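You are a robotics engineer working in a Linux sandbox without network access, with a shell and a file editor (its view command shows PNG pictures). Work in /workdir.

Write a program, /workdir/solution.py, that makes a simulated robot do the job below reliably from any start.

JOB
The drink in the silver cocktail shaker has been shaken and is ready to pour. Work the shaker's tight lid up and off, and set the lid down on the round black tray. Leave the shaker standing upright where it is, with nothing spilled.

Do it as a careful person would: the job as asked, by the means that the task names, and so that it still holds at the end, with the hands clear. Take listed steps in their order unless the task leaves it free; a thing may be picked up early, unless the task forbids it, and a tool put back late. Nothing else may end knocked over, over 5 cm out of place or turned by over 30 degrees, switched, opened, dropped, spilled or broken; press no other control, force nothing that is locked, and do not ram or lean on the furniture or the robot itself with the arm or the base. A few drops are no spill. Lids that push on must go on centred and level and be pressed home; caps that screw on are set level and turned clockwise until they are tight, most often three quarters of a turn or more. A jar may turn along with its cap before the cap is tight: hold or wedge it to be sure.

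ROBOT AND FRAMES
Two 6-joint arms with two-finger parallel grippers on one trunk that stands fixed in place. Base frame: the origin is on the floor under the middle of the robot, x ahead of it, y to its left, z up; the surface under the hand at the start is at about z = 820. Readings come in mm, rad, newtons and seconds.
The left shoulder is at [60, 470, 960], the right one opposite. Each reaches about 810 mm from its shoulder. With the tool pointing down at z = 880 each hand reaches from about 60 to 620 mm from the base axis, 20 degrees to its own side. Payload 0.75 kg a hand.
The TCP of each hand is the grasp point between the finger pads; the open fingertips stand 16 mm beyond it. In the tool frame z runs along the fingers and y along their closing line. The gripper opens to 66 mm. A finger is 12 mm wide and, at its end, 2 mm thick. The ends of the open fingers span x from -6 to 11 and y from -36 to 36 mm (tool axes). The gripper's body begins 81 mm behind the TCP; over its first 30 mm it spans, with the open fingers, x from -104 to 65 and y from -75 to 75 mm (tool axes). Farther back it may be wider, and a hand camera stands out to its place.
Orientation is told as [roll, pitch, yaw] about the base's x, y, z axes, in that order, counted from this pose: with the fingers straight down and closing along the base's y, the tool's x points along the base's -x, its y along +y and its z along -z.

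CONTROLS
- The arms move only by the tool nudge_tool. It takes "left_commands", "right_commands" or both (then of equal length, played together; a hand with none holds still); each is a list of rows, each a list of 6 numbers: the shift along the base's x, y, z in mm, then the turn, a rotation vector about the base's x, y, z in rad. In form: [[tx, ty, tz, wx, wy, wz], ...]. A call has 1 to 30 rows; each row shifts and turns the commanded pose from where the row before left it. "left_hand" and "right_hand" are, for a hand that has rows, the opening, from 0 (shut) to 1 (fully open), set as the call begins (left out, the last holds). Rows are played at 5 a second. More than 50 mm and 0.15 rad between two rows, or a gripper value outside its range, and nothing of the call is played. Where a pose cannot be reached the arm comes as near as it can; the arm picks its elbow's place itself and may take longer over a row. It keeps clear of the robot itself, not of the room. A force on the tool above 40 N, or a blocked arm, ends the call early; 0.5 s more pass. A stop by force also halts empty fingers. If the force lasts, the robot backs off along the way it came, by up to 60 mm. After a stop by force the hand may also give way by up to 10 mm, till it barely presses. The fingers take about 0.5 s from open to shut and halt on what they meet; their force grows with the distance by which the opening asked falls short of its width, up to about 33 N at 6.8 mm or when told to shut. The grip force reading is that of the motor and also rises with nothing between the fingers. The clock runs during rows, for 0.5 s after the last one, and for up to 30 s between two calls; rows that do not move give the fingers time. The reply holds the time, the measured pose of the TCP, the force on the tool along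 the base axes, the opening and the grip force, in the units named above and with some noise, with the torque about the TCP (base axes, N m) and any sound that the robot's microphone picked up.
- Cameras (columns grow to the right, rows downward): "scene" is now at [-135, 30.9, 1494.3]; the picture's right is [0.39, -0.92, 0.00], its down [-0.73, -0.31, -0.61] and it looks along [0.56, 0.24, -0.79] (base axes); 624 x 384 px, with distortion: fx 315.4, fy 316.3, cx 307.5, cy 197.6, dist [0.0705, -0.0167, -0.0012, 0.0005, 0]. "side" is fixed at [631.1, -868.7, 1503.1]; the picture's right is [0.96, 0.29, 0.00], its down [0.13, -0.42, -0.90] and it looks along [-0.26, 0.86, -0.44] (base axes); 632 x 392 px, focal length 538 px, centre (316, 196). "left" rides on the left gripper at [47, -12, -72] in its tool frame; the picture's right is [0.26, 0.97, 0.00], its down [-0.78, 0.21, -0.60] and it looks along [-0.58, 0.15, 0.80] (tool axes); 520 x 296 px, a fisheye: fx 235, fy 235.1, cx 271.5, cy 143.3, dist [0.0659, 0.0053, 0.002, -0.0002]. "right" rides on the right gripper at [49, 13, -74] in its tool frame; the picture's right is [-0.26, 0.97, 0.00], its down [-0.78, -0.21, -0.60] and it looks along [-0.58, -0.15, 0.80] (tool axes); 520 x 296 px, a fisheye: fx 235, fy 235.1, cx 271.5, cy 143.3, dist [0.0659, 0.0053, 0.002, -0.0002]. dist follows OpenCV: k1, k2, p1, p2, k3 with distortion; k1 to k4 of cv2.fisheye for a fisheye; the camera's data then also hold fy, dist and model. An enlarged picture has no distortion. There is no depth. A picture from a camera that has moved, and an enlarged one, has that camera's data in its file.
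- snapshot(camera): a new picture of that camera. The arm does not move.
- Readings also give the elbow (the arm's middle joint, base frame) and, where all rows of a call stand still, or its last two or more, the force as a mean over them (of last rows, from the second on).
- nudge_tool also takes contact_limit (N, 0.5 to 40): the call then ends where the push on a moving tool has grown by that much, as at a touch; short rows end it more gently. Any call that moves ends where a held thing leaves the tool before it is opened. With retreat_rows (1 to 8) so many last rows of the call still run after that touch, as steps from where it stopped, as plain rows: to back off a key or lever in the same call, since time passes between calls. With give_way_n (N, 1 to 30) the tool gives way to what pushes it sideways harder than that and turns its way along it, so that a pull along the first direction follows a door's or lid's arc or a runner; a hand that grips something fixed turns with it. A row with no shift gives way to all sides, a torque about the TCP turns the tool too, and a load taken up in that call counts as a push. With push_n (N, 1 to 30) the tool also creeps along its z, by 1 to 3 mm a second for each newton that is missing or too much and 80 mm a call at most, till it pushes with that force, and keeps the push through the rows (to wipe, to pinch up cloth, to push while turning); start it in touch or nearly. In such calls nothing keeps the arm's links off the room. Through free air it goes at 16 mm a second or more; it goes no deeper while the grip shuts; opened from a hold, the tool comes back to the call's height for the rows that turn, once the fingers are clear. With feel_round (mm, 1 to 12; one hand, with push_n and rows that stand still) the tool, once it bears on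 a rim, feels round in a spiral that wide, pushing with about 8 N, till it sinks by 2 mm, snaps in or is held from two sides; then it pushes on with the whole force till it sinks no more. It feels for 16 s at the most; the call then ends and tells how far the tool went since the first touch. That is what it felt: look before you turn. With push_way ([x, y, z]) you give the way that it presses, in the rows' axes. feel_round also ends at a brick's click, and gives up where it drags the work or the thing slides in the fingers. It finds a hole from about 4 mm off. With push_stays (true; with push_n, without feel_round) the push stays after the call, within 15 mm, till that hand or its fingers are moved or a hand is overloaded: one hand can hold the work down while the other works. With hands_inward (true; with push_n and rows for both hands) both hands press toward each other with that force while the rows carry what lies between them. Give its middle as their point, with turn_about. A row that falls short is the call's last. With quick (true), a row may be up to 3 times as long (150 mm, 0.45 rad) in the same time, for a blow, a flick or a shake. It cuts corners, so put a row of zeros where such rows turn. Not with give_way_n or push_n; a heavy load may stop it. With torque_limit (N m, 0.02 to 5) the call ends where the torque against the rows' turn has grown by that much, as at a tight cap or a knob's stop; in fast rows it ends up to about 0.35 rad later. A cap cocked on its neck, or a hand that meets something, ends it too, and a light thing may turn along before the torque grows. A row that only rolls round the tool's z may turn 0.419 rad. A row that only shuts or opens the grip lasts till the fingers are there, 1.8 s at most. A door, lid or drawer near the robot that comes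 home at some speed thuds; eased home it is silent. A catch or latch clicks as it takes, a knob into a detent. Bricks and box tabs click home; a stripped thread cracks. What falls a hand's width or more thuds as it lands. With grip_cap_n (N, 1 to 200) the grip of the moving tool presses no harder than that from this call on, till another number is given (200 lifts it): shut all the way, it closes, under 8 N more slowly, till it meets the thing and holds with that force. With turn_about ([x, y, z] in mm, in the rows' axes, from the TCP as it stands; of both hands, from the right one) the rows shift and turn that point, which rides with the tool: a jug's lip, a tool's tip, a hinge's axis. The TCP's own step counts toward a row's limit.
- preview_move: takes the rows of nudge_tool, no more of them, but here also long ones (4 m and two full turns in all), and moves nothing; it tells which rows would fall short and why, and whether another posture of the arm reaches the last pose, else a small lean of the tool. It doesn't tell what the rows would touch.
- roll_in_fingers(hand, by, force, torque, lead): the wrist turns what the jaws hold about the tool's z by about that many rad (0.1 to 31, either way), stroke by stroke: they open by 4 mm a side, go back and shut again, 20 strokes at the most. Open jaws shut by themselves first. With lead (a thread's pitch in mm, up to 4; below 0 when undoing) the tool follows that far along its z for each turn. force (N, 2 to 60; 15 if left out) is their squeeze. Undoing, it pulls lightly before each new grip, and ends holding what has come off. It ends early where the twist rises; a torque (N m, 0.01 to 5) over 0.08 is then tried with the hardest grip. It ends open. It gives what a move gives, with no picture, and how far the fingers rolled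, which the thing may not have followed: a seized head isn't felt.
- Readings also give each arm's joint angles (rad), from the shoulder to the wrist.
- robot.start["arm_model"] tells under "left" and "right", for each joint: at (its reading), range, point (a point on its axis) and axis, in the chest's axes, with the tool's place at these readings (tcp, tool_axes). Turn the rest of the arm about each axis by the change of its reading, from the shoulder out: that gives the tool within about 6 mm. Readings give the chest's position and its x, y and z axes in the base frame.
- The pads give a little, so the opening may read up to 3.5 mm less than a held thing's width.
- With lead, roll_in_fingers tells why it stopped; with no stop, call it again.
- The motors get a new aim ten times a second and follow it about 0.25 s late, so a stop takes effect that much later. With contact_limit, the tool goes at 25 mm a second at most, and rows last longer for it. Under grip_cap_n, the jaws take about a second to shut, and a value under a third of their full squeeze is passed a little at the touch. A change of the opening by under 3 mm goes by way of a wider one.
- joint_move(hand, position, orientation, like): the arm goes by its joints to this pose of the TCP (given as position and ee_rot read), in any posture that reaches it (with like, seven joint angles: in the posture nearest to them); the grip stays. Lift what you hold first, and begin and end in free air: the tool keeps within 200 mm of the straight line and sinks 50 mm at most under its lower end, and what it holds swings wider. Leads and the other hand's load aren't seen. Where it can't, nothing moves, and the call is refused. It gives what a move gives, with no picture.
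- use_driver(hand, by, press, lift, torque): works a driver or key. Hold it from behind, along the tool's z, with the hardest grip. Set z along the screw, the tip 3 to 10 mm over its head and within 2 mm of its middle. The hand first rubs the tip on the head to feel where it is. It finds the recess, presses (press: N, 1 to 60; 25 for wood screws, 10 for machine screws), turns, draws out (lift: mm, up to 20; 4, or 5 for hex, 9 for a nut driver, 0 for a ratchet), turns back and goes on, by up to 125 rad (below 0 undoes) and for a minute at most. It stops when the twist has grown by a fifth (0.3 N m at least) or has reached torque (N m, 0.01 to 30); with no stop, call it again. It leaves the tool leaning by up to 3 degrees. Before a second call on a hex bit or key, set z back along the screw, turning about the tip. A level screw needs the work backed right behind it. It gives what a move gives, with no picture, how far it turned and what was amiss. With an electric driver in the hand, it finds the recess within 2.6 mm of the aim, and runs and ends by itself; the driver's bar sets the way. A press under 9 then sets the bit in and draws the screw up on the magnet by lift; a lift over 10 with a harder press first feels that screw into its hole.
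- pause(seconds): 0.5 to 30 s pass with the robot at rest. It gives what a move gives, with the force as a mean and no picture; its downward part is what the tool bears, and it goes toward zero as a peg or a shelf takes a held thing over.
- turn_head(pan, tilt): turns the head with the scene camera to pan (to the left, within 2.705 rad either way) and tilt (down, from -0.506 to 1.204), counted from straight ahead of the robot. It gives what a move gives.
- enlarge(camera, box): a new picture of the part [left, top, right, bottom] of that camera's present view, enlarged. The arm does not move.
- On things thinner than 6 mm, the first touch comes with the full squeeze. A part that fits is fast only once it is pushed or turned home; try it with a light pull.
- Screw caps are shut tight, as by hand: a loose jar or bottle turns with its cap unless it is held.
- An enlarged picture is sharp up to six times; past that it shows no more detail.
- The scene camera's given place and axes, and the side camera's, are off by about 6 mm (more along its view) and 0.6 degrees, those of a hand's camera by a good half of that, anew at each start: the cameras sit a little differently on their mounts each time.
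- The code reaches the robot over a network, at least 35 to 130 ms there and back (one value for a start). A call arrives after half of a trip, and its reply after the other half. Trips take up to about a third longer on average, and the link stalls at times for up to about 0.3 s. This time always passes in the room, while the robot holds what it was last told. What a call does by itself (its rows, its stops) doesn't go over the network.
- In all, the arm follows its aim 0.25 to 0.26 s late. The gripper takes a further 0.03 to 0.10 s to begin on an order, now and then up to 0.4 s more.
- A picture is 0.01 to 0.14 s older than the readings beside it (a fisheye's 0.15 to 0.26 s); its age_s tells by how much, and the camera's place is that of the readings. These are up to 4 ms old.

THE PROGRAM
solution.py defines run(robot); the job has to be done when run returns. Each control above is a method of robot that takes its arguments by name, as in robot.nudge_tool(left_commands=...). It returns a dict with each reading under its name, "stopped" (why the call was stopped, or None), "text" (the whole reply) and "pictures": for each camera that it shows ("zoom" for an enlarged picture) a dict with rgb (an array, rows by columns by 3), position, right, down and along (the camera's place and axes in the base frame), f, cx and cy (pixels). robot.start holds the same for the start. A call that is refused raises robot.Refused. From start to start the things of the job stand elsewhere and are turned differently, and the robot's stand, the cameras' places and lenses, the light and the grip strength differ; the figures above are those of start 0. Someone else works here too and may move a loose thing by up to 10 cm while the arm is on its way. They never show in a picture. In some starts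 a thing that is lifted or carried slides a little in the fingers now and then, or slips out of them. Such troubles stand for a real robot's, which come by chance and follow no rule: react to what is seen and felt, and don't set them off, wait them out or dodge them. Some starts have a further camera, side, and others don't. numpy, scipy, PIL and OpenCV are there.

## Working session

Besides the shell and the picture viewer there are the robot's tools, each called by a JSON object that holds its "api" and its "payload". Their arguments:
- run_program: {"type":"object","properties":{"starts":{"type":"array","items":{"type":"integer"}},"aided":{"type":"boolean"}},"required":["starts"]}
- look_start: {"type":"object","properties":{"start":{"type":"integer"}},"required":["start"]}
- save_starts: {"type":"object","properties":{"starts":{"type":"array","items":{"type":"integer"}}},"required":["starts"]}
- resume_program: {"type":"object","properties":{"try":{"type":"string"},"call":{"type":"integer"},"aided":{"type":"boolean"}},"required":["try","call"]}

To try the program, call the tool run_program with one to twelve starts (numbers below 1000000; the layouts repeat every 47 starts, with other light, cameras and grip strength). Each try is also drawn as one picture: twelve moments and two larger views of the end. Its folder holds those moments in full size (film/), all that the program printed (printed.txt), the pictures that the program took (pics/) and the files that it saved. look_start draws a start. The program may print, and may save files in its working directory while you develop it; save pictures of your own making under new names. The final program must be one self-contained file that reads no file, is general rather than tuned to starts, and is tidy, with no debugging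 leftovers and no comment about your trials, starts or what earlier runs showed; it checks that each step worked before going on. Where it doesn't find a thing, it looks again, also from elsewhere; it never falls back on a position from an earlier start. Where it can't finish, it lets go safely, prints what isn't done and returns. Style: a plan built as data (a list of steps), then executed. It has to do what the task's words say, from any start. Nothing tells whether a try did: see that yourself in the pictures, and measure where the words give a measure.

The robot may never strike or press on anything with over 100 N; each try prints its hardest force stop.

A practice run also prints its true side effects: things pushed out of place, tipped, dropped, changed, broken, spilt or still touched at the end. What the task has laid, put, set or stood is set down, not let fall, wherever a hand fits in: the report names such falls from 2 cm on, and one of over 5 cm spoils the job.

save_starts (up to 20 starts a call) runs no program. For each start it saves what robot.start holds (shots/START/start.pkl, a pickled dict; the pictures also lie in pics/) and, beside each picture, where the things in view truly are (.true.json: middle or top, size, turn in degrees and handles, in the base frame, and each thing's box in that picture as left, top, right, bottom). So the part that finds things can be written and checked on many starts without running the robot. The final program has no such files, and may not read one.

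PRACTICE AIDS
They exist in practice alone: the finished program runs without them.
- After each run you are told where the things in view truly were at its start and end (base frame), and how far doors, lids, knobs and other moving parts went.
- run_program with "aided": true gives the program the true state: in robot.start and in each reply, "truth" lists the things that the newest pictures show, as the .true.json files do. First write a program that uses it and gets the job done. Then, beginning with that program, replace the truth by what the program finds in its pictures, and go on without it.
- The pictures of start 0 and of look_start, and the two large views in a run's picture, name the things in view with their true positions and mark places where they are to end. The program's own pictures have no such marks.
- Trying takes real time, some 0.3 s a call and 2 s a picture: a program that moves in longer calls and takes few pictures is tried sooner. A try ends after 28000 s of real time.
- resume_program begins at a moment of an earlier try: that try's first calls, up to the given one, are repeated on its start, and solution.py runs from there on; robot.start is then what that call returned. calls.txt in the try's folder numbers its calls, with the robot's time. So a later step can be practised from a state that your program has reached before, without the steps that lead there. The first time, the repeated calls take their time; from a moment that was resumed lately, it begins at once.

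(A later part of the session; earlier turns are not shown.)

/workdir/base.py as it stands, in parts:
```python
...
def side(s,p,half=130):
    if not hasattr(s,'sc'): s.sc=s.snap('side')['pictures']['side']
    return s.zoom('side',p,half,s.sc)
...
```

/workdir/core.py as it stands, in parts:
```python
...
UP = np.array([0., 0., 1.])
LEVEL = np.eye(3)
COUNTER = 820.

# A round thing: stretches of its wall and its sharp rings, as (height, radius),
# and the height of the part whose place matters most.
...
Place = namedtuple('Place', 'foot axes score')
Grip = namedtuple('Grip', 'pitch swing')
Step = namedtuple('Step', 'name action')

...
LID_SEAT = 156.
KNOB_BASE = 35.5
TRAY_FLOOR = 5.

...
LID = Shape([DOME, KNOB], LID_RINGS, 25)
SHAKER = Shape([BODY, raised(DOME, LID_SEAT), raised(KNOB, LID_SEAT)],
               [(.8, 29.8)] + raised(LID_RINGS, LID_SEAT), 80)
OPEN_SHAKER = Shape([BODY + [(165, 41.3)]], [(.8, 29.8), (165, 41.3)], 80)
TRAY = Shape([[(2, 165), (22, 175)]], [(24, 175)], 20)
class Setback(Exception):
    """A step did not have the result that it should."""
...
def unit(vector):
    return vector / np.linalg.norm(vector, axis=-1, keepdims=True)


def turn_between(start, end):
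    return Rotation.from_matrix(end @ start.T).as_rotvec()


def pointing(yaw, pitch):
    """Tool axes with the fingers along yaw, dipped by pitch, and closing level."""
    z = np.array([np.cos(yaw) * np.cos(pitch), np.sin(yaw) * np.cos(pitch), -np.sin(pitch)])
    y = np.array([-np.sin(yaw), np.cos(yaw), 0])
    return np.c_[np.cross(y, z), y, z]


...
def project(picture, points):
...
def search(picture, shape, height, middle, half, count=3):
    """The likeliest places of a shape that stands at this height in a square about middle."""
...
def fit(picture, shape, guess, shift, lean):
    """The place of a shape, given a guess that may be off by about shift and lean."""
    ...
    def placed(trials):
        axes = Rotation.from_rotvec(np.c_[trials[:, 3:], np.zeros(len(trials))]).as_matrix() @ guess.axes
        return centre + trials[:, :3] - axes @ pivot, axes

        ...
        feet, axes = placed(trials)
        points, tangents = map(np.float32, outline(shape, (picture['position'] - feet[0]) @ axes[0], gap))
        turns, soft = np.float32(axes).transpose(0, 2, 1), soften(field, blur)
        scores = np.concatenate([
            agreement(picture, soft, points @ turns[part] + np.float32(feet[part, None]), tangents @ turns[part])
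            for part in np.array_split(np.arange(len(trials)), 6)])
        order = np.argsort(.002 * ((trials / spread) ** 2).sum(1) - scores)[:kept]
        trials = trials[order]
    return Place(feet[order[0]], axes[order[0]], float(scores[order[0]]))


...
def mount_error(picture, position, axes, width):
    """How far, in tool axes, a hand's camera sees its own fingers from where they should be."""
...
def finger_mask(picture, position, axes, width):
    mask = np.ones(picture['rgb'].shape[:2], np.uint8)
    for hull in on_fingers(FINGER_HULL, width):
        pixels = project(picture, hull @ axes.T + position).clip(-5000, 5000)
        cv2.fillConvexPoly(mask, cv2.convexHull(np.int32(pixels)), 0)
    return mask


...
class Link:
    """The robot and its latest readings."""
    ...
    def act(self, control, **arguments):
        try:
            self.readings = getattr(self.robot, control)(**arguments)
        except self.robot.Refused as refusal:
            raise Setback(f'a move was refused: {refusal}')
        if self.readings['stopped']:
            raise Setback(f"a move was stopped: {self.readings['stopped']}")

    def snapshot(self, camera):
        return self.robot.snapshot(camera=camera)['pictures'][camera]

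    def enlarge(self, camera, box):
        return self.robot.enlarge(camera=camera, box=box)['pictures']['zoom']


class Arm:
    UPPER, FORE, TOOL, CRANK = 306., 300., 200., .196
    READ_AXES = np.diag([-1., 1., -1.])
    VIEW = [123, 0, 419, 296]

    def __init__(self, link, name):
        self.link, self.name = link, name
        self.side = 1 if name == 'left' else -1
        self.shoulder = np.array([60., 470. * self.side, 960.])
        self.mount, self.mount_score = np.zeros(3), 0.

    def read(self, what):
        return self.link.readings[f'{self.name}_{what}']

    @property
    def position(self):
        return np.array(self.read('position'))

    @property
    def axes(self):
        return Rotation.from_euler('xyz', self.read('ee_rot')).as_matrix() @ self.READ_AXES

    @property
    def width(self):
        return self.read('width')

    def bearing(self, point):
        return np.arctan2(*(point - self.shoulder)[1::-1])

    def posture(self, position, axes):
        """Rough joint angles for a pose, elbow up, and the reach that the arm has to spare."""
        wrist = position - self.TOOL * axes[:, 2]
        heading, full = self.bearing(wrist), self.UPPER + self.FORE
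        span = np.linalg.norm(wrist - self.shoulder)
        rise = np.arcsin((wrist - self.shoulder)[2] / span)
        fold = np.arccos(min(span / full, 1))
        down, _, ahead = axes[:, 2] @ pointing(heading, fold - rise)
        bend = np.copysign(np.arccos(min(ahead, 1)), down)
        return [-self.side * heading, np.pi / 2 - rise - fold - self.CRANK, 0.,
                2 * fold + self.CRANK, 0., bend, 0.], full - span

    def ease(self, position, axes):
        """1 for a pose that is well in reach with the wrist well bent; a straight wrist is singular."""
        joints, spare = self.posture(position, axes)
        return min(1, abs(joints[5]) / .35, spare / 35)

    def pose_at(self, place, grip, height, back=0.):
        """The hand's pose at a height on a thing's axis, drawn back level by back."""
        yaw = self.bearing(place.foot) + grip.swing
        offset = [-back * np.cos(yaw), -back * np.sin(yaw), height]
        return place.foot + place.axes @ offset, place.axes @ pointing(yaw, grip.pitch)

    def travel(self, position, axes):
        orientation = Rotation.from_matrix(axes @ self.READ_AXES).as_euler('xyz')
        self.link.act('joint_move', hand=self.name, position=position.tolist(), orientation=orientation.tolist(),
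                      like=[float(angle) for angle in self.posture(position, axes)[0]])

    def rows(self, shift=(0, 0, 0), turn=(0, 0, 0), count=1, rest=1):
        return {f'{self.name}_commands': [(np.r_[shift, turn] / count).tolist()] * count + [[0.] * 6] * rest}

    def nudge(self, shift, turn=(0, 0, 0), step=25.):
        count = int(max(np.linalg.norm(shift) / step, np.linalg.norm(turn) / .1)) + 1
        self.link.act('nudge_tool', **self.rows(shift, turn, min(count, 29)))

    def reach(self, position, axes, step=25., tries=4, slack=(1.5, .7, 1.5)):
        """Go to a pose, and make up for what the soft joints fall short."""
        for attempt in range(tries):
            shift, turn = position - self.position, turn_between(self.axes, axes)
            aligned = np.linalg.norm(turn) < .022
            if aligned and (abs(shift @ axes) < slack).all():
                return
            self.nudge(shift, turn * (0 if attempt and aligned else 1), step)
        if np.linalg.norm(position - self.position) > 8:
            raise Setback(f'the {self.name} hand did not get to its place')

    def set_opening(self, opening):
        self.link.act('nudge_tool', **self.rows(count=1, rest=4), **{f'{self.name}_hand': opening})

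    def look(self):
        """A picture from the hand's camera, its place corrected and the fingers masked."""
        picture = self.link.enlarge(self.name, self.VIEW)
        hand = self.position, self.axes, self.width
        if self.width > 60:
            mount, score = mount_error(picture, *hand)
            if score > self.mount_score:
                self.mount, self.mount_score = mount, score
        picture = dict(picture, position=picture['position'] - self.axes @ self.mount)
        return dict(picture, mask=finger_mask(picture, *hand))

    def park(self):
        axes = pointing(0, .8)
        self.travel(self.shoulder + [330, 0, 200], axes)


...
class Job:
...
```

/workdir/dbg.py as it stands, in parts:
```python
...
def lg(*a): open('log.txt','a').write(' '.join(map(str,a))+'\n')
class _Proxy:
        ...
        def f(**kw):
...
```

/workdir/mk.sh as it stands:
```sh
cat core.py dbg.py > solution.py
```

```bash
cd /workdir && cat runs/012_start9/log.txt | cut -c1-170; cat runs/012_start9/printed.txt | head -20; python -c "
import cv2,numpy as np
i=cv2.imread('runs/012_start9/side.png'); cv2.imwrite('pics/s.png',(255*(i/255.)**.6).astype(np.uint8))"
```

```text
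[1] snapshot t=None side
    T shaker[518.0, -118.0, 904.0] y110.0 t2 er lid[521.0, -115.0, 1006.0] y109.0 t2
[2] enlarge t=None side
[3] nudge_tool t=80.0
    l c[0. 0. 5.] p[ 544.8 -103.6 1043. ] F[-27.9  22.2 -11.1] w32.0 g31.7 q[-160.  -23.  161.]
[4] nudge_tool t=81.0 HEARD pop
    l c[0. 0. 5.] p[ 546.2 -104.2 1052. ] F[-17.1  12.5  -7.1] w32.1 g32.2 q[-161.  -23.  161.]
    T shaker[519.0, -119.0, 904.0] y110.0 t2 er lid[523.0, -115.0, 1014.0] y109.0 t2
[5] enlarge t=None side
    T shaker[519.0, -119.0, 904.0] y110.0 t2 er lid[523.0, -115.0, 1015.0] y109.0 t2
[6] nudge_tool t=82.1
    l c[0. 0. 5.] p[ 552.8  -99.1 1056.9] F[-13.4  13.1  -6.5] w32.1 g31.8 q[-162.  -24.  162.]
    T shaker[517.0, -120.0, 903.0] y111.0 t0 er lid[530.0, -110.0, 1019.0] y109.0 t1
[7] nudge_tool t=83.0
    l c[0. 0. 5.] p[ 552.5  -99.1 1059.7] F[-12.8  11.7  -7.5] w32.1 g31.7 q[-163.  -25.  162.]
    T shaker[517.0, -120.0, 903.0] y111.0 t0 er lid[530.0, -110.0, 1022.0] y109.0 t1
[8] enlarge t=None side
[9] nudge_tool t=84.1
    l c[0. 0. 5.] p[ 553.1  -99.5 1066.4] F[-13.3  12.3  -6.8] w32.1 g31.5 q[-163.  -26.  163.]
    T shaker[517.0, -120.0, 903.0] y111.0 t0 er lid[530.0, -110.0, 1028.0] y109.0 t1
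[10] nudge_tool t=85.1
    l c[0. 0. 5.] p[ 552.7  -99.1 1068.3] F[-11.6  10.8  -7.9] w32.1 g31.5 q[-164.  -27.  164.]
    T shaker[517.0, -120.0, 903.0] y111.0 t0 er lid[530.0, -109.0, 1030.0] y109.0 t1
[11] enlarge t=None side
[12] nudge_tool t=86.2
    l c[0. 0. 5.] p[ 553.2  -99.7 1077. ] F[-11.2  10.   -7. ] w32.1 g32.1 q[-165.  -29.  165.]
    T shaker[517.0, -120.0, 903.0] y111.0 t0 er lid[531.0, -109.0, 1039.0] y109.0 t1
[13] nudge_tool t=87.4
    l c[0. 0. 5.] p[ 553.8  -99.5 1084.8] F[-1.5  0.3 -2.1] w0.0 g25.8 q[-166.  -30.  166.]
    T shaker[517.0, -120.0, 903.0] y111.0 t0 er lid[577.0, -56.0, 924.0] y143.0 t97
[14] enlarge t=None side
    T shaker[517.0, -120.0, 903.0] y111.0 t0 er lid[581.0, -51.0, 868.0] y173.0 t128
[15] nudge_tool t=88.2 STOP=stopped in row 1 (left hand): the held thing left the tool; the commanded pose is now the measured one
    l c[0. 0. 5.] p[ 553.3 -100.  1083.1] F[-0.2 -0.8  0.9] w0.0 g25.5 q[-165.  -30.  165.]
    T shaker[517.0, -120.0, 903.0] y111.0 t0 er lid[564.0, 49.0, 850.0] y-40.0 t125
    # stopped in row 1 (left hand): the held thing left the tool; the commanded pose is now the measured one
a move was stopped: stopped in row 1 (left hand): the held thing left the tool; the commanded pose is now the measured one
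```

View /workdir/pics/s.png

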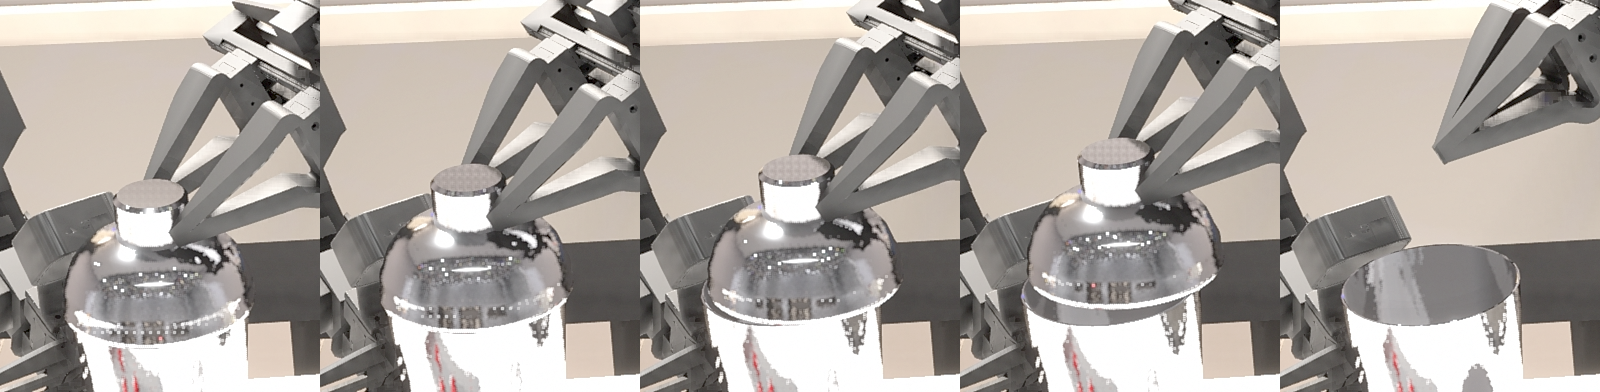

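```bash
cd /workdir && cat > x1.py <<'EOF'

def run(robot):
    j=Job(robot); a=j.left; j.right.park()
    p=np.array([400.,250,1150]); pit=.6
    aim=[p,pointing(a.bearing(p),pit)]; a.travel(*aim)
    def to(p,roll=0,n=3):
        rows=[]; p0=aim[0]
        for k in range(1,n+1):
            q=p0+(p-p0)*k/n; R=pointing(a.bearing(q),pit)@Rotation.from_rotvec([0,0,roll]).as_matrix()
            rows.append(np.r_[q-aim[0],turn_between(aim[1],R)].tolist()); aim[:]=q,R
        j.link.act('nudge_tool',left_commands=rows+[[0.]*6])
        lg('   err',a.position-aim[0],np.degrees(turn_between(aim[1],a.axes)),'q',np.degrees(np.array(a.read('joint angles'))-a.posture(*aim)[0]))
    for z in range(1120,950,-30): to(np.array([400.,250,z]),.05)
    for k in range(1,7): to(np.array([400.+10*k,250+15*k,970+30*k]),.05)
    for k in range(1,12): to(np.array([460.+3*k,340-2*k,1150-12*k]),.05,1)
EOF
cat core.py x1.py dbg.py > solution.py
```

```text
(no output)
```

{"api": "run_program", "payload": {"starts": [9], "aided": true}}

```text
start 9: the program ran to its end; ended at 32 s after 25 calls; force stops 0; side effects: none; picture: runs/013_start9/film.png
truly, at the start (base frame, mm): cocktail shaker middle [512.0, -126.0, 903.0], turned 106.0 degrees; round tray middle [532.0, 278.0, 832.0], turned 176.0 degrees; shaker lid middle [512.0, -126.0, 1005.0], turned 106.0 degrees; shot glass middle [635.0, 23.0, 850.0], turned -90.0 degrees; shot glass middle [635.0, -57.0, 850.0], turned -90.0 degrees
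truly, at the end (base frame, mm): cocktail shaker middle [512.0, -126.0, 903.0], turned 106.0 degrees; round tray middle [532.0, 278.0, 832.0], turned 176.0 degrees; sugar glass middle [430.0, 563.0, 855.0], turned -90.0 degrees; teaspoon middle [575.0, 563.0, 827.0], turned -10.0 degrees; cocktail glass middle [720.0, 563.0, 890.0], turned -90.0 degrees; shot glass middle [635.0, 23.0, 850.0], turned -90.0 degrees; shaker lid middle [512.0, -126.0, 1005.0], turned 106.0 degrees; bar spoon middle [605.0, -540.0, 824.0], turned -88.0 degrees; muddler middle [665.0, -520.0, 834.0], turned -93.0 degrees; shot glass middle [635.0, -57.0, 850.0], turned -90.0 degrees; cocktail cherry middle [629.0, -252.0, 833.0], turned 60.0 degrees
```

```bash
cd /workdir && cat runs/013_start9/log.txt | cut -c1-170 | grep -v '^\['
```

```text
    r c[ 390. -470. 1160.] p[ 392.6 -468.7 1152.2] F[8.4 2.6 6.9] w66.1 g0.2 q[-0. 57.  0.]
    T shaker[512.0, -126.0, 903.0] y106.0 t0 er lid[512.0, -126.0, 1005.0] y106.0 t0
    l c[ 400.  250. 1150.] p[ 402.3  246.8 1138.4] F[ 9.6 -7.1  7.3] w66.1 g0.0 q[ 0. 36.  0.]
    l c[  0.   0. -30.] p[ 401.1  249.2 1109.2] F[ 9.7 -5.8  5.2] w66.1 g0.0 q[ 0. 30. -3.]
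   err [  1.1  -0.8 -10.8] [0.8 1.5 0. ] q [-0.   1.9  0.   0.1  0.3 -0.3 -3.1]
    l c[  0.   0. -30.] p[ 400.   249.4 1088.1] F[ 2.  -1.3  7. ] w66.1 g0.0 q[ 0. 24. -3.]
   err [ 0.  -0.6 -1.9] [ 0.2  0.5 -0. ] q [-0.   1.1  0.  -0.3  0.4 -0.3 -3.2]
    l c[  0.   0. -30.] p[ 398.2  250.3 1060. ] F[0.3 0.9 7.8] w66.1 g0.0 q[ 1. 18. -3.]
   err [-1.8  0.3  0. ] [ 0.1  0.3 -0.1] q [-0.   0.6  0.   0.   0.5 -0.3 -3.4]
    l c[  0.   0. -30.] p[ 397.7  249.4 1029.6] F[0.2 0.8 7.5] w66.1 g0.0 q[ 0. 11. -3.]
   err [-2.3 -0.6 -0.4] [ 0.   0.3 -0.2] q [ 0.2  0.8  0.   0.1  0.4 -0.6 -3.2]
    l c[  0.   0. -30.] p[397.7 249.6 999.6] F[0.2 0.4 7.7] w66.1 g0.1 q[ 2.  4. -5.]
   err [-2.3 -0.4 -0.4] [ 0.1  0.4 -0.2] q [ 0.2  0.8  0.   0.   2.  -0.5 -4.8]
    l c[  0.   0. -30.] p[400.1 251.2 969.8] F[0.9 0.1 7.9] w66.1 g0.1 q[-1. -3. -2.]
   err [ 0.1  1.2 -0.2] [0.1 0.2 0.2] q [-0.2  1.1  0.  -0.1 -0.6 -0.7 -2.2]
    l c[10. 15. 30.] p[407.5 265.5 983. ] F[  0.5  -0.1 -10.1] w66.1 g0.1 q[-3.  4. -0.]
   err [ -2.5   0.5 -17. ] [ 1.3  2.  -0.1] q [ 0.1  2.8  0.   0.7 -2.5 -1.1 -0.4]
    l c[10. 15. 30.] p[ 418.2  279.9 1014.7] F[  0.3  -1.8 -10.4] w66.1 g0.1 q[ 0. 11. -3.]
   err [ -1.8  -0.1 -15.3] [ 1.3  2.  -0.3] q [ 0.1  2.5  0.   0.5  0.3 -0.5 -3.4]
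    l c[10. 15. 30.] p[ 428.9  293.5 1043.8] F[ 1.3 -2.1 -9.6] w66.1 g0.0 q[-1. 17. -2.]
   err [ -1.1  -1.5 -16.2] [ 0.9  2.  -0. ] q [ 0.4  2.4  0.   0.6 -1.1 -0.8 -1.7]
    l c[10. 15. 30.] p[ 439.   308.7 1072.9] F[ 1.8 -2.2 -9.4] w66.1 g0.0 q[ 1. 23. -4.]
   err [ -1.   -1.3 -17.1] [ 0.7  2.2 -0.2] q [ 0.1  2.2  0.   0.9  0.8 -0.8 -3.6]
    l c[10. 15. 30.] p[ 450.   323.6 1103.8] F[ 0.9 -2.  -8.3] w66.1 g0.0 q[ 1. 29. -3.]
   err [  0.   -1.4 -16.2] [ 0.6  2.2 -0.2] q [ 0.   2.   0.   0.8  0.7 -0.4 -3.5]
    l c[10. 15. 30.] p[ 458.9  339.1 1137.3] F[-1.7  0.5 -8.4] w66.1 g0.0 q[-0. 35. -3.]
   err [ -1.1  -0.9 -12.7] [ 0.7  1.8 -0.2] q [ 0.2  1.3  0.   0.7 -0.1 -0.2 -2.9]
    l c[  3.  -2. -12.] p[ 461.6  338.5 1138.5] F[ 0.1 -0.4  6.8] w66.1 g0.0 q[-0. 33. -3.]
   err [-1.4  0.5  0.5] [0.2 0.5 0.1] q [ 0.1  0.6  0.  -0.3 -0.3  0.3 -2.6]
    l c[  3.  -2. -12.] p[ 465.3  336.1 1125.4] F[1.5 0.9 6.7] w66.1 g0.0 q[-1. 30. -2.]
   err [-0.7  0.1 -0.6] [0.3 0.4 0.2] q [ 0.1  0.8  0.  -0.2 -0.7  0.1 -2.2]
    l c[  3.  -2. -12.] p[ 467.6  334.7 1113.6] F[0.7 1.6 7.9] w66.1 g0.0 q[-1. 28. -2.]
   err [-1.4  0.7 -0.4] [0.2 0.5 0.4] q [ 0.2  0.6  0.  -0.1 -1.   0.1 -1.8]
    l c[  3.  -2. -12.] p[ 469.9  332.  1101.2] F[-0.2 -0.4  6.7] w66.1 g0.0 q[ 0. 25. -3.]
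   err [-2.1  0.  -0.8] [ 0.   0.2 -0.2] q [ 0.1  0.5  0.   0.3  0.3 -0.6 -3.1]
    l c[  3.  -2. -12.] p[ 473.6  330.9 1089.2] F[0.7 1.7 6.4] w66.1 g0.1 q[ 0. 23. -3.]
   err [-1.4  0.9 -0.8] [0.1 0.2 0.1] q [-0.   0.5  0.   0.2  0.  -0.6 -2.8]
    l c[  3.  -2. -12.] p[ 477.1  329.3 1078.5] F[1.4 2.1 7.1] w66.1 g0.1 q[-1. 21. -2.]
   err [-0.9  1.3  0.5] [0.  0.2 0.3] q [-0.1  0.5  0.  -0.1 -0.6 -0.2 -2.1]
    l c[  3.  -2. -12.] p[ 480.   326.6 1065.2] F[ 0.3 -0.8  7.3] w66.1 g0.1 q[ 0. 19. -3.]
   err [-1.   0.6 -0.8] [0.1 0.7 0.1] q [-0.1  0.8  0.  -0.3  0.3  0.2 -3.2]
    l c[  3.  -2. -12.] p[ 483.5  325.5 1053.7] F[1.3 1.4 7. ] w66.1 g0.1 q[ 0. 16. -3.]
   err [-0.5  1.5 -0.3] [0.2 0.6 0.1] q [-0.2  0.8  0.  -0.3  0.2  0.2 -3.1]
    l c[  3.  -2. -12.] p[ 486.4  324.1 1041.8] F[0.9 1.1 7.1] w66.1 g0.2 q[ 0. 14. -3.]
   err [-0.6  2.1 -0.2] [0.2 0.6 0.2] q [-0.2  0.7  0.  -0.3  0.   0.2 -3. ]
    l c[  3.  -2. -12.] p[ 489.8  321.1 1029.7] F[ 0.2 -1.3  7.7] w66.1 g0.0 q[ 2. 11. -5.]
   err [-0.2  1.1 -0.3] [ 0.   0.4 -0.2] q [-0.2  0.9  0.  -0.3  1.9 -0.2 -4.8]
    l c[  3.  -2. -12.] p[ 492.3  319.8 1017.5] F[0.5 1.7 6.9] w66.1 g0.1 q[ 2.  8. -5.]
   err [-0.7  1.8 -0.5] [0.1 0.5 0.1] q [-0.3  0.8  0.  -0.1  1.6 -0.2 -4.6]
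```

```bash
cd /workdir && python - <<'EOF'
s=open('core.py').read()
head=s[:s.index('class Arm:')]
head=head.replace("Grip = namedtuple('Grip', 'pitch swing')\n","")
head=head.replace("""        axes = Rotation.from_rotvec(np.c_[trials[:, 3:], np.zeros(len(trials))]).as_matrix() @ guess.axes
""","""        axes = guess.axes @ rotation(np.c_[trials[:, 3:], np.zeros(len(trials))])
""")
head=head.replace("""def turn_between(""","""def rotation(vector):
    return Rotation.from_rotvec(vector).as_matrix()


def turn_between(""")
head=head.replace("""    return Place(feet[order[0]], axes[order[0]], float(scores[order[0]]))
""","""    foot, axes = feet[order[0]], axes[order[0]]
    pixels = project(picture, points @ axes.T + foot)[None]
    mask = picture.get('mask', np.ones(field.shape[:2], np.uint8))
    in_view = cv2.remap(mask, pixels[..., 0], pixels[..., 1], cv2.INTER_NEAREST, borderValue=0).mean()
    return Place(foot, axes, float(scores[order[0]] / max(in_view, .5)))
""")
head=head.replace("TRAY_FLOOR = 5.","TRAY_FLOOR = 4.")
tail='''class Arm:
    UPPER, FORE, TOOL, CRANK = 306., 300., 200., .196
    READ_AXES = np.diag([-1., 1., -1.])
    VIEW = [123, 0, 419, 296]

    def __init__(self, link, name):
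        self.link, self.name = link, name
        self.side = 1 if name == 'left' else -1
        self.shoulder = np.array([60., 470. * self.side, 960.])
        self.aim = self.position, self.axes
        self.mount, self.mount_score = np.zeros(3), 0.

    def read(self, what):
        return self.link.readings[f'{self.name}_{what}']

    @property
    def position(self):
        return np.array(self.read('position'))

    @property
    def axes(self):
        return Rotation.from_euler('xyz', self.read('ee_rot')).as_matrix() @ self.READ_AXES

    @property
    def width(self):
        return self.read('width')

    def bearing(self, point):
        return np.arctan2(*(point - self.shoulder)[1::-1])

    def in_plane(self, position, axes, about=UP):
        """The axes, turned so that the fingers lie in the arm's plane: the wrist then never flips."""
        side = pointing(self.bearing(position), 0)[:, 1]
        for _ in range(3):
            axes = rotation(-about * (axes[:, 2] @ side) / (np.cross(about, axes[:, 2]) @ side)) @ axes
        return axes

    def posture(self, position, axes):
        """Rough joint angles for a pose, elbow up, and the reach that the arm has to spare."""
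        wrist = position - self.TOOL * axes[:, 2]
        heading, full = self.bearing(wrist), self.UPPER + self.FORE
        span = np.linalg.norm(wrist - self.shoulder)
        rise = np.arcsin((wrist - self.shoulder)[2] / span)
        fold = np.arccos(min(span / full, 1))
        down, _, ahead = axes[:, 2] @ pointing(heading, fold - rise)
        bend = np.copysign(np.arccos(min(ahead, 1)), down)
        return [-self.side * heading, np.pi / 2 - rise - fold - self.CRANK, 0.,
                2 * fold + self.CRANK, 0., bend, 0.], full - span

    def pose_at(self, place, pitch, height, back=0.):
        """The hand's pose at a height on a thing's axis, drawn back across it by back."""
        axis = place.axes[:, 2]
        point = place.foot + axis * height
        ahead = unit(np.cross(pointing(self.bearing(point), 0)[:, 1], axis))
        upright = np.c_[ahead, np.cross(axis, ahead), axis]
        return point - back * ahead, self.in_plane(point, upright @ pointing(0, pitch), axis)

    def travel(self, position, axes):
        orientation = Rotation.from_matrix(axes @ self.READ_AXES).as_euler('xyz')
        self.link.act('joint_move', hand=self.name, position=position.tolist(), orientation=orientation.tolist(),
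                      like=[float(angle) for angle in self.posture(position, axes)[0]])
        self.aim = position, axes

    def rows(self, shift=(0, 0, 0), turn=(0, 0, 0), count=1, rest=1):
        """Rows for a move, which the aim is taken to have made."""
        rows = []
        for _ in range(count):
            position = self.aim[0] + np.divide(shift, count)
            axes = self.in_plane(position, rotation(np.divide(turn, count)) @ self.aim[1])
            rows.append(np.r_[position - self.aim[0], turn_between(self.aim[1], axes)].tolist())
            self.aim = position, axes
        return {f'{self.name}_commands': rows + [[0.] * 6] * rest}

    def nudge(self, shift, turn=(0, 0, 0), step=25.):
        count = int(max(np.linalg.norm(shift) / step, np.linalg.norm(turn) / .1)) + 1
        self.link.act('nudge_tool', **self.rows(shift, turn, min(count, 29)))

    def reach(self, position, axes, slack, step=25., tries=4):
        """Go to a pose and make up for what the soft joints fall short; slack is ahead, aside and up."""
        frame = rotation(UP * self.bearing(position))
        self.nudge(position - self.position, turn_between(self.axes, axes), step)
        for _ in range(tries):
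            miss, turn = (position - self.position) @ frame, turn_between(self.axes, axes) * [1, 1, 0]
            off, askew = abs(miss) > slack, np.linalg.norm(turn) > .025
            if not (off.any() or askew):
                return
            self.nudge(frame @ (miss * off), turn * askew, step)
        if np.linalg.norm(position - self.position) > 12:
            raise Setback(f'the {self.name} hand did not get to its place')

    def set_opening(self, opening):
        self.link.act('nudge_tool', **self.rows(count=0, rest=5), **{f'{self.name}_hand': opening})

    def rise_off(self):
        """Lift the aim through the joints' friction until the hand starts to follow."""
        start = self.position[2]
        for _ in range(6):
            self.nudge(4 * UP)
            if self.position[2] > start + .6:
                return

    def look(self):
        """A picture from the hand's camera, its place corrected and the fingers masked."""
        picture = self.link.enlarge(self.name, self.VIEW)
        hand = self.position, self.axes, self.width
        if self.width > 65 and self.mount_score < .3:
            mount, score = mount_error(picture, *hand)
            if score > self.mount_score:
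                self.mount, self.mount_score = mount, score
        picture = dict(picture, position=picture['position'] - self.axes @ self.mount)
        return dict(picture, mask=finger_mask(picture, *hand))

    def see(self, shape, guess, shift, lean):
        """Where the hand's camera sees a thing, in the terms of this arm's readings."""
        picture = self.look()
        for wider in (1, 2.5):
            place = fit(picture, shape, guess, shift * wider, min(lean * wider, .08))
            if place.score > SEEN:
                return place
        raise Setback(f'the {self.name} hand does not see what it is to grip')

    def park(self):
        self.travel(self.shoulder + [330, 0, 200], pointing(0, .8))


# --------------------------------------------------------------------- job

def knob_stance(pitch):
    """Height on the lid and setback that put the fingertips just over the dome and just past the axis."""
    return (KNOB_BASE + 2 + 16 * np.sin(pitch) + 7.4 * np.cos(pitch),
            max(16 * np.cos(pitch) - 7.4 * np.sin(pitch) - 6, -1))


class Job:
    WORKSPACE = (500, 150), (300, 600)
    FOOT_PITCH, FOOT_HEIGHT, FOOT_BACK = np.radians(25), 30., 9.

    def __init__(self, robot):
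        self.link = Link(robot)
        self.left, self.right = Arm(self.link, 'left'), Arm(self.link, 'right')
        self.scene = self.shaker = self.tray = self.lid = None
        self.pressed = 0.

    def look_closely(self, shape, guess, shift=10):
        middle = guess.foot + UP * shape.pivot
        size = max(np.vstack(shape.walls).max(), 100) * 1.1
        half = size * self.scene['f'] / np.linalg.norm(middle - self.scene['position'])
        rows, columns = self.scene['rgb'].shape[:2]
        u, v = project(self.scene, middle)
        u, v = np.clip(u, half, columns - half), np.clip(v, half, rows - half)
        picture = self.link.enlarge('scene', [int(x) for x in (u - half, v - half, u + half, v + half)])
        return fit(picture, shape, guess, [shift, shift, 4], .008)

    def find(self, shape, height, area):
        for guess in search(self.scene, shape, height, *area):
            place = self.look_closely(shape, guess)
            if place.score > .13:
                return Place(place.foot, LEVEL, place.score)
        return None

    def survey(self):
        self.left.park()
        self.right.park()
        self.link.act('turn_head', pan=.25, tilt=.85)
        self.scene = self.link.snapshot('scene')
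        self.shaker = self.find(SHAKER, COUNTER, self.WORKSPACE)
        self.tray = search(self.scene, TRAY, COUNTER, *self.WORKSPACE)[0]
        if not self.shaker:
            raise Setback('the shaker was not found')

    def knob_pitch(self):
        """The steepest way to the knob, up to 40 degrees, that leaves reach for lifting."""
        for pitch in np.radians(np.arange(40, 15, -2.5)):
            if self.left.posture(*self.left.pose_at(self.shaker, pitch, 265))[1] > 25:
                break
        return pitch

    def come_near(self):
        for _ in range(3):
            self.left.travel(*self.left.pose_at(self.shaker, self.knob_pitch(), 290, 170))
            self.right.travel(*self.right.pose_at(self.shaker, self.FOOT_PITCH, 180, 170))
            if self.shaker_stays():
                return
        raise Setback('the shaker does not stay in one place')

    def shaker_stays(self):
        now = self.look_closely(SHAKER, self.shaker, 4)
        if now.score > .12 and np.linalg.norm((now.foot - self.shaker.foot)[:2]) < 10:
            return True
        self.scene = self.link.snapshot('scene')
        self.shaker = self.find(SHAKER, COUNTER, self.WORKSPACE)
        if not self.shaker:
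            raise Setback('the shaker is out of sight')
        return False

    def hold_shaker(self):
        arm, pitch = self.right, self.FOOT_PITCH
        arm.travel(*arm.pose_at(self.shaker, pitch, 80, 140))
        place = arm.see(SHAKER, self.shaker, 18, .06)
        for height, back, shift, lean in [(48, 90, 5, .03), (34, 55, 2.5, .015)]:
            arm.reach(*arm.pose_at(place, pitch, height, back), slack=(8, 2, 5))
            place = arm.see(SHAKER, place, shift, lean)
        if not self.shaker_stays():
            raise Setback('the shaker has been moved')
        for back in (42, 30, 18, self.FOOT_BACK):
            arm.reach(*arm.pose_at(place, pitch, self.FOOT_HEIGHT, back), slack=(3, .8, 3), step=5, tries=3)
            if back in (30, self.FOOT_BACK):
                fit(arm.look(), SHAKER, place, 3, .01)
        arm.set_opening(0)
        if arm.width < 61:
            raise Setback('the right hand has no hold on the shaker')

    def grip_lid(self):
        arm, pitch, shape = self.left, self.knob_pitch(), SHAKER._replace(pivot=175)
        height, back = knob_stance(pitch)
        height += LID_SEAT
        arm.travel(*arm.pose_at(self.shaker, pitch, 230, 140))
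        place = arm.see(shape, self.shaker, 20, .06)
        for above, away, shift, lean in [(14, 80, 6, .03), (7, 42, 4, .02)]:
            arm.reach(*arm.pose_at(place, pitch, height + above, away), slack=(8, 2, 5))
            place = arm.see(shape, place, shift, lean)
        arm.reach(*arm.pose_at(place, pitch, height + 3, 22), slack=(4, 1, 3), step=8, tries=2)
        arm.reach(*arm.pose_at(place, pitch, height, back), slack=(2, 1, 1.5), step=5)
        self.lid = Place(place.foot + place.axes[:, 2] * LID_SEAT, place.axes, place.score)
        fit(arm.look(), LID, self.lid, 3, .02)
        arm.set_opening(0)
        if not 28 < arm.width < 37:
            raise Setback('the left hand has no hold on the knob')
        self.held = Place((self.lid.foot - arm.position) @ arm.axes, arm.axes.T @ self.lid.axes, 0)
        self.check_hold()

    def check_hold(self):
        arm = self.left
        guess = Place(arm.position + arm.axes @ self.held.foot, arm.axes @ self.held.axes, 0)
        fit(arm.look(), LID, guess, [3, 3, 8], .04)

    def work_lid_off(self):
        self.right.nudge(-8 * UP, step=5)
        self.pressed = 8.
        start, foot_width = self.left.position[2] - self.right.position[2], self.right.width
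        for _ in range(10):
            self.link.act('nudge_tool', **self.left.rows(6 * UP, count=2), **self.right.rows(-1.5 * UP, count=2))
            self.pressed += 1.5
            if self.left.width < 28 or self.right.width < foot_width - 2:
                raise Setback('a hand slipped while pulling')
            risen = self.left.position[2] - self.right.position[2] - start
            if risen > 10:
                break
        else:
            raise Setback('the lid does not come off')
        self.left.nudge((45 - risen) * UP, step=12)
        self.check_hold()

    def carry_lid(self):
        arm = self.left
        self.scene = self.link.snapshot('scene')
        tray = search(self.scene, TRAY, COUNTER, self.tray.foot, (150, 150))[0]
        if tray.score > .15:
            self.tray = tray
        level = self.held.axes.T
        foot = self.tray.foot + UP * (TRAY_FLOOR + 60)
        axes = arm.in_plane(foot, rotation(UP * (arm.bearing(foot) - np.arctan2(*level[1::-1, 2]))) @ level)
        position = foot - axes @ self.held.foot
        arm.nudge(110 * unit((position - arm.position) * [1, 1, 0]))
        arm.travel(position, arm.in_plane(position, axes))
        self.floor = position[2] - 60
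        if arm.width < 28:
            raise Setback('the lid has slipped out of the fingers')
        self.check_hold()
        self.scene = self.link.snapshot('scene')
        search(self.scene, TRAY, COUNTER, self.tray.foot, (150, 150))

    def set_lid_down(self):
        arm = self.left
        arm.nudge(-20 * UP, step=8)
        heights = [arm.position[2]]
        while len(heights) < 4 or heights[-4] - heights[-1] > 6:
            if heights[-1] < self.floor - 45:
                raise Setback('the lid did not meet the tray')
            arm.nudge(-5 * UP, step=3)
            heights.append(arm.position[2])
        arm.nudge((19 - heights[-4] + heights[-1]) * UP, step=6)
        arm.set_opening(1)
        arm.rise_off()
        arm.nudge(-40 * arm.axes[:, 2] + 40 * UP, step=15)

    def release_shaker(self):
        arm = self.right
        arm.nudge((self.pressed + 5) * UP, step=6)
        arm.set_opening(1)
        arm.rise_off()
        away = -unit(arm.axes[:, 2] * [1, 1, 0])
        arm.nudge(25 * away + 3 * UP, step=6)
        arm.nudge(80 * away + 40 * UP)

    def check(self):
        self.left.park()
        self.right.park()
        self.scene = self.link.snapshot('scene')
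        self.look_closely(OPEN_SHAKER, self.shaker)
        self.find(LID, COUNTER + TRAY_FLOOR, (self.tray.foot, (150, 150)))


def run(robot):
    job = Job(robot)
    plan = [Step(action.__name__, action) for action in (
        job.survey, job.come_near, job.hold_shaker, job.grip_lid, job.work_lid_off, job.carry_lid,
        job.set_lid_down, job.release_shaker, job.check)]
    for step in plan:
        try:
            step.action()
        except Setback as setback:
            print(f'{step.name}: {setback}'[:100])
            if job.right.width < 65:
                job.left.park()
                job.release_shaker()
                job.check()
            return
'''
head=head.replace("COUNTER = 820.\n","COUNTER = 820.\nSEEN = .1\n")
open('core.py','w').write(head+tail)
EOF
sh mk.sh
cat > summ.py <<'EOF'
import sys,pickle,glob,re,numpy as np
np.set_printoptions(precision=1,suppress=True,linewidth=200)
for d in sorted(sum([glob.glob(a) for a in sys.argv[1:]],[]),key=lambda d:(d.split('_')[0],int(d.split('start')[-1]))):
    L=pickle.load(open(d+'/log.pkl','rb')); txt=open(d+'/log.txt').read()
    sec={}; cur=None; n=0
    for l in txt.split('\n'):
        if l.startswith('===== ') and 'SETBACK' not in l: cur=l[6:]; sec.setdefault(cur,n)
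        m=re.match(r'\[(\d+)\]',l)
        if m: n=int(m.group(1))
    def T(name,upto):
        o=None
        for _,_,r in L['log'][:upto]:
            for t in r.get('truth',[]) or []:
                if t['name']==name: o=t
        return o
    o=d.split('/')[-1]
    s0=T('cocktail shaker',sec.get('hold_shaker',3))
    if s0:
        S=np.array(s0['centre'][:2]); u=S-[60,-470]; u/=np.linalg.norm(u); F=np.c_[u,[-u[1],u[0]]]
        o+=f" S{S.astype(int)}"
        for k in ('grip_lid','work_lid_off',None):
            if k is None or k in sec:
                t=T('cocktail shaker',sec.get(k,9999)); o+=f" {(np.array(t['centre'][:2])-S)@F}t{t['tilt']}"
        o+=f" dyaw{(t['yaw']-s0['yaw']+180)%360-180:.0f}"
        t=T('shaker lid',9999); y=T('round tray',9999); o+=f" lid-tray{np.array(t['centre'])-y['centre']}t{t['tilt']}"
    o+=f" pop{[i+1-sec.get('work_lid_off',0) for i,(_,_,r) in enumerate(L['log']) if 'pop' in r.get('heard','')]}"
    o+=f" heard{[(i+1,r['heard']) for i,(_,_,r) in enumerate(L['log']) if r.get('heard','pop')!='pop']}"
    o+='\n    fits '+' '.join(f"{f['place'][2]*100:.0f}" for f in L['fits'])
    for l in txt.split('\n'):
        if 'SETBACK' in l or 'Error' in l or l.startswith('    #'): o+='\n    '+l[:150]
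    print(o)
EOF
```

```text
(no output)
```

{"api": "run_program", "payload": {"starts": [9,1,2,3,5,6], "aided": true}}

```text
start 9: the program ran to its end; ended at 74 s after 47 calls; force stops 0; side effects: none; picture: runs/014_start9/film.png
truly, at the start (base frame, mm): cocktail shaker middle [512.0, -126.0, 903.0], turned 106.0 degrees; round tray middle [532.0, 278.0, 832.0], turned 176.0 degrees; shaker lid middle [512.0, -126.0, 1005.0], turned 106.0 degrees; shot glass middle [635.0, 23.0, 850.0], turned -90.0 degrees; shot glass middle [635.0, -57.0, 850.0], turned -90.0 degrees
truly, at the end (base frame, mm): cocktail shaker middle [513.0, -121.0, 903.0], turned 110.0 degrees; round tray middle [532.0, 278.0, 832.0], turned 176.0 degrees; sugar glass middle [430.0, 563.0, 855.0], turned -90.0 degrees; shaker lid middle [513.0, -121.0, 1005.0], turned 110.0 degrees; bar spoon middle [605.0, -540.0, 824.0], turned -88.0 degrees; teaspoon middle [575.0, 563.0, 827.0], turned -10.0 degrees; muddler middle [665.0, -520.0, 834.0], turned -93.0 degrees; ice bucket handle middle [546.0, 821.0, 987.0], turned to 93.0 degrees (shut 93.0, open -93.0); cocktail glass middle [720.0, 563.0, 890.0], turned -90.0 degrees; cocktail cherry middle [629.0, -252.0, 833.0], turned 60.0 degrees; cocktail cherry middle [661.0, -286.0, 833.0], turned 110.0 degrees
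truly, parts that move: ice bucket handle turns from 93 (shut) to -93 (open) degrees: 93 at the start, 93 to 93 on the way, 93 at the end; right glass cupboard door turns from 0 (shut) to 108 (open) degrees: 0 at the start, 0 to 0 on the way, 0 at the end
grip_lid: the left hand does not see what it is to grip

start 1: the program ran to its end; ended at 112 s after 80 calls; force stops 0; side effects: none; picture: runs/014_start1/film.png
truly, at the start (base frame, mm): cocktail shaker middle [440.0, 78.0, 903.0], turned -108.0 degrees; round tray middle [515.0, 341.0, 832.0], turned -90.0 degrees; shaker lid middle [440.0, 78.0, 1005.0], turned -108.0 degrees; shot glass middle [635.0, 71.0, 850.0], turned -90.0 degrees; shot glass middle [635.0, -9.0, 850.0], turned -90.0 degrees; cocktail cherry middle [629.0, -134.0, 833.0], turned -40.0 degrees
truly, at the end (base frame, mm): cocktail shaker middle [442.0, 80.0, 903.0], turned -109.0 degrees; round tray middle [515.0, 341.0, 832.0], turned -90.0 degrees; sugar glass middle [430.0, 611.0, 855.0], turned -90.0 degrees; shaker lid middle [512.0, 349.0, 852.0], turned -75.0 degrees; bar spoon middle [605.0, -490.0, 824.0], turned -88.0 degrees; teaspoon middle [575.0, 611.0, 827.0], turned -10.0 degrees; muddler middle [665.0, -470.0, 834.0], turned -93.0 degrees; cocktail glass middle [720.0, 611.0, 890.0], turned -90.0 degrees
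truly, parts that move: right glass cupboard door turns from 0 (shut) to 108 (open) degrees: 0 at the start, 0 to 0 on the way, 0 at the end

start 2: the program ran to its end; ended at 110 s after 82 calls; force stops 0; side effects: none; picture: runs/014_start2/film.png
truly, at the start (base frame, mm): cocktail shaker middle [356.0, 82.0, 903.0], turned -140.0 degrees; round tray middle [602.0, 366.0, 832.0], turned 96.0 degrees; shaker lid middle [356.0, 82.0, 1005.0], turned -140.0 degrees; shot glass middle [585.0, 136.0, 850.0], turned -90.0 degrees; shot glass middle [585.0, 56.0, 850.0], turned -90.0 degrees; cocktail cherry middle [579.0, -134.0, 833.0], turned -40.0 degrees; cocktail cherry middle [611.0, -100.0, 833.0], turned -90.0 degrees; cocktail cherry middle [579.0, -202.0, 833.0], turned 60.0 degrees; garnish dish middle [595.0, -170.0, 835.0], turned -88.0 degrees; cocktail cherry middle [611.0, -168.0, 833.0], turned 10.0 degrees
truly, at the end (base frame, mm): cocktail shaker middle [364.0, 87.0, 903.0], turned -146.0 degrees; round tray middle [602.0, 366.0, 832.0], turned 96.0 degrees; bar spoon middle [555.0, -490.0, 824.0], turned -88.0 degrees; sugar glass middle [380.0, 676.0, 855.0], turned -90.0 degrees; shaker lid middle [600.0, 368.0, 852.0], turned -109.0 degrees; muddler middle [615.0, -470.0, 834.0], turned -93.0 degrees; teaspoon middle [525.0, 676.0, 827.0], turned -10.0 degrees; cocktail glass middle [670.0, 676.0, 890.0], turned -90.0 degrees; jigger middle [580.0, -735.0, 864.0], turned -90.0 degrees; ice bucket handle middle [496.0, 871.0, 987.0], turned to 93.0 degrees (shut 93.0, open -93.0); cocktail cherry middle [611.0, -236.0, 833.0], turned 110.0 degrees; cocktail cherry middle [579.0, -202.0, 833.0], turned 60.0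 degrees
truly, parts that move: ice bucket handle turns from 93 (shut) to -93 (open) degrees: 93 at the start, 93 to 93 on the way, 93 at the end; right glass cupboard door turns from 0 (shut) to 108 (open) degrees: 0 at the start, 0 to 0 on the way, 0 at the end

start 3: the program ran to its end; ended at 84 s after 57 calls; force stops 0; side effects: none; picture: runs/014_start3/film.png
truly, at the start (base frame, mm): cocktail shaker middle [490.0, -73.0, 903.0], turned 159.0 degrees; round tray middle [677.0, 335.0, 832.0], turned -93.0 degrees; shaker lid middle [490.0, -73.0, 1005.0], turned 159.0 degrees; cocktail cherry middle [629.0, -202.0, 833.0], turned 60.0 degrees; cocktail cherry middle [629.0, -134.0, 833.0], turned -40.0 degrees; garnish dish middle [645.0, -170.0, 835.0], turned -88.0 degrees; cocktail cherry middle [661.0, -236.0, 833.0], turned 110.0 degrees; cocktail cherry middle [661.0, -168.0, 833.0], turned 10.0 degrees; cocktail cherry middle [661.0, -100.0, 833.0], turned -90.0 degrees
truly, at the end (base frame, mm): cocktail shaker middle [497.0, -73.0, 903.0], turned 149.0 degrees; round tray middle [677.0, 335.0, 832.0], turned -93.0 degrees; sugar glass middle [491.0, 650.0, 855.0], turned -90.0 degrees; bar spoon middle [605.0, -490.0, 824.0], turned -88.0 degrees; muddler middle [665.0, -470.0, 834.0], turned -93.0 degrees; shaker lid middle [502.0, -80.0, 1009.0], turned 141.0 degrees
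truly, parts that move: right glass cupboard door turns from 0 (shut) to 108 (open) degrees: 0 at the start, 0 to 0 on the way, 0 at the end
work_lid_off: a move was stopped: stopped in row 4 (left hand): the held thing left the tool; the co

start 5: the program ran to its end; ended at 116 s after 85 calls; force stops 0; side effects: none; picture: runs/014_start5/film.png
truly, at the start (base frame, mm): cocktail shaker middle [402.0, -36.0, 903.0], turned 117.0 degrees; round tray middle [530.0, 264.0, 832.0], turned -11.0 degrees; shaker lid middle [402.0, -36.0, 1005.0], turned 117.0 degrees; cocktail cherry middle [629.0, -184.0, 833.0], turned -40.0 degrees; cocktail cherry middle [629.0, -252.0, 833.0], turned 60.0 degrees
truly, at the end (base frame, mm): cocktail shaker middle [410.0, -34.0, 903.0], turned 112.0 degrees; round tray middle [530.0, 264.0, 832.0], turned -11.0 degrees; sugar glass middle [430.0, 557.0, 855.0], turned -90.0 degrees; shaker lid middle [524.0, 278.0, 852.0], turned 151.0 degrees; teaspoon middle [575.0, 557.0, 827.0], turned -10.0 degrees; bar spoon middle [605.0, -540.0, 824.0], turned -88.0 degrees; ice bucket handle middle [546.0, 821.0, 987.0], turned to 93.0 degrees (shut 93.0, open -93.0); cocktail glass middle [720.0, 557.0, 890.0], turned -90.0 degrees; muddler middle [665.0, -520.0, 834.0], turned -93.0 degrees; tongs middle [410.0, 772.0, 835.0], turned -87.0 degrees
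truly, parts that move: ice bucket handle turns from 93 (shut) to -93 (open) degrees: 93 at the start, 93 to 93 on the way, 93 at the end; right glass cupboard door turns from 0 (shut) to 108 (open) degrees: 0 at the start, 0 to 0 on the way, 0 at the end

start 6: the program ran to its end; ended at 118 s after 86 calls; force stops 0; side effects: none; picture: runs/014_start6/film.png
truly, at the start (base frame, mm): cocktail shaker middle [422.0, 107.0, 903.0], turned 173.0 degrees; round tray middle [475.0, 427.0, 832.0], turned -177.0 degrees; shaker lid middle [422.0, 107.0, 1005.0], turned 173.0 degrees; cocktail cherry middle [629.0, -134.0, 833.0], turned -40.0 degrees; shot glass middle [635.0, 157.0, 850.0], turned -90.0 degrees; cocktail cherry middle [629.0, -202.0, 833.0], turned 60.0 degrees; shot glass middle [635.0, 77.0, 850.0], turned -90.0 degrees
truly, at the end (base frame, mm): cocktail shaker middle [422.0, 112.0, 903.0], turned 174.0 degrees; round tray middle [475.0, 427.0, 832.0], turned -177.0 degrees; shaker lid middle [467.0, 443.0, 852.0], turned -142.0 degrees; bar spoon middle [605.0, -490.0, 824.0], turned -88.0 degrees; sugar glass middle [430.0, 697.0, 855.0], turned -90.0 degrees; muddler middle [665.0, -470.0, 834.0], turned -93.0 degrees; teaspoon middle [575.0, 697.0, 827.0], turned -10.0 degrees
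truly, parts that move: right glass cupboard door turns from 0 (shut) to 108 (open) degrees: 0 at the start, 0 to 0 on the way, 0 at the end; ice bucket handle turns from 93 (shut) to -93 (open) degrees: 93 at the start, 93 to 93 on the way, 93 at the end; left glass cupboard door turns from 0 (shut) to 108 (open) degrees: 0 at the start, 0 to 0 on the way, 0 at the end
```

```bash
cd /workdir; python summ.py 'runs/014_*'
```

```text
014_start1 S[440  78] [0. 0.]t0 [ 1.4 -0.3]t0 [ 2.8 -0.5]t0 dyaw-1 lid-tray[-3.  8. 20.]t0 pop[4] heard[]
    fits 26 27 21 19 19 25 18 15 23 25 24 20 22 27 27 33 27
014_start2 S[356  82] [ 5.1 -5.2]t0 [ 6.  -4.8]t0 [ 8.2 -4.7]t0 dyaw-6 lid-tray[-2.  2. 20.]t0 pop[3] heard[]
    fits 25 26 24 19 20 21 17 17 26 25 22 24 27 30 25 33 28
014_start3 S[490 -73] [ 3.7 -4.8]t0 [ 5.1 -4.7]t0 [ 5.1 -4.7]t0 dyaw-10 lid-tray[-175. -415.  177.]t8 pop[5] heard[]
    fits 24 23 25 22 23 24 24 19 27 24 25 20 16 18 5 4 6
        # stopped in row 4 (left hand): the held thing left the tool; the commanded pose is now the measured one
    ===== SETBACK in work_lid_off a move was stopped: stopped in row 4 (left hand): the held thing left the tool; the commanded pose is now the measured o
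014_start5 S[402 -36] [ 4.5 -4.1]t0 [ 5.1 -4.9]t0 [ 6.5 -5. ]t0 dyaw-5 lid-tray[-6. 14. 20.]t0 pop[4] heard[]
    fits 23 23 22 21 19 23 20 18 22 23 23 22 23 26 23 31 30
014_start6 S[422 107] [1.7 1.1]t0 [3.1 0.7]t0 [4.2 2.7]t0 dyaw1 lid-tray[-8. 16. 20.]t0 pop[4] heard[]
    fits 27 25 24 17 18 24 17 16 26 23 23 20 18 23 22 33 26
014_start9 S[ 512 -126] [3.2 2.6]t0 [3.8 3.4]t0 dyaw4 lid-tray[ -19. -399.  173.]t0 pop[] heard[]
    fits 25 25 22 19 23 21 19 17 28 6 14 6 7 16 6 5 4
    ===== SETBACK in grip_lid the left hand does not see what it is to grip
```

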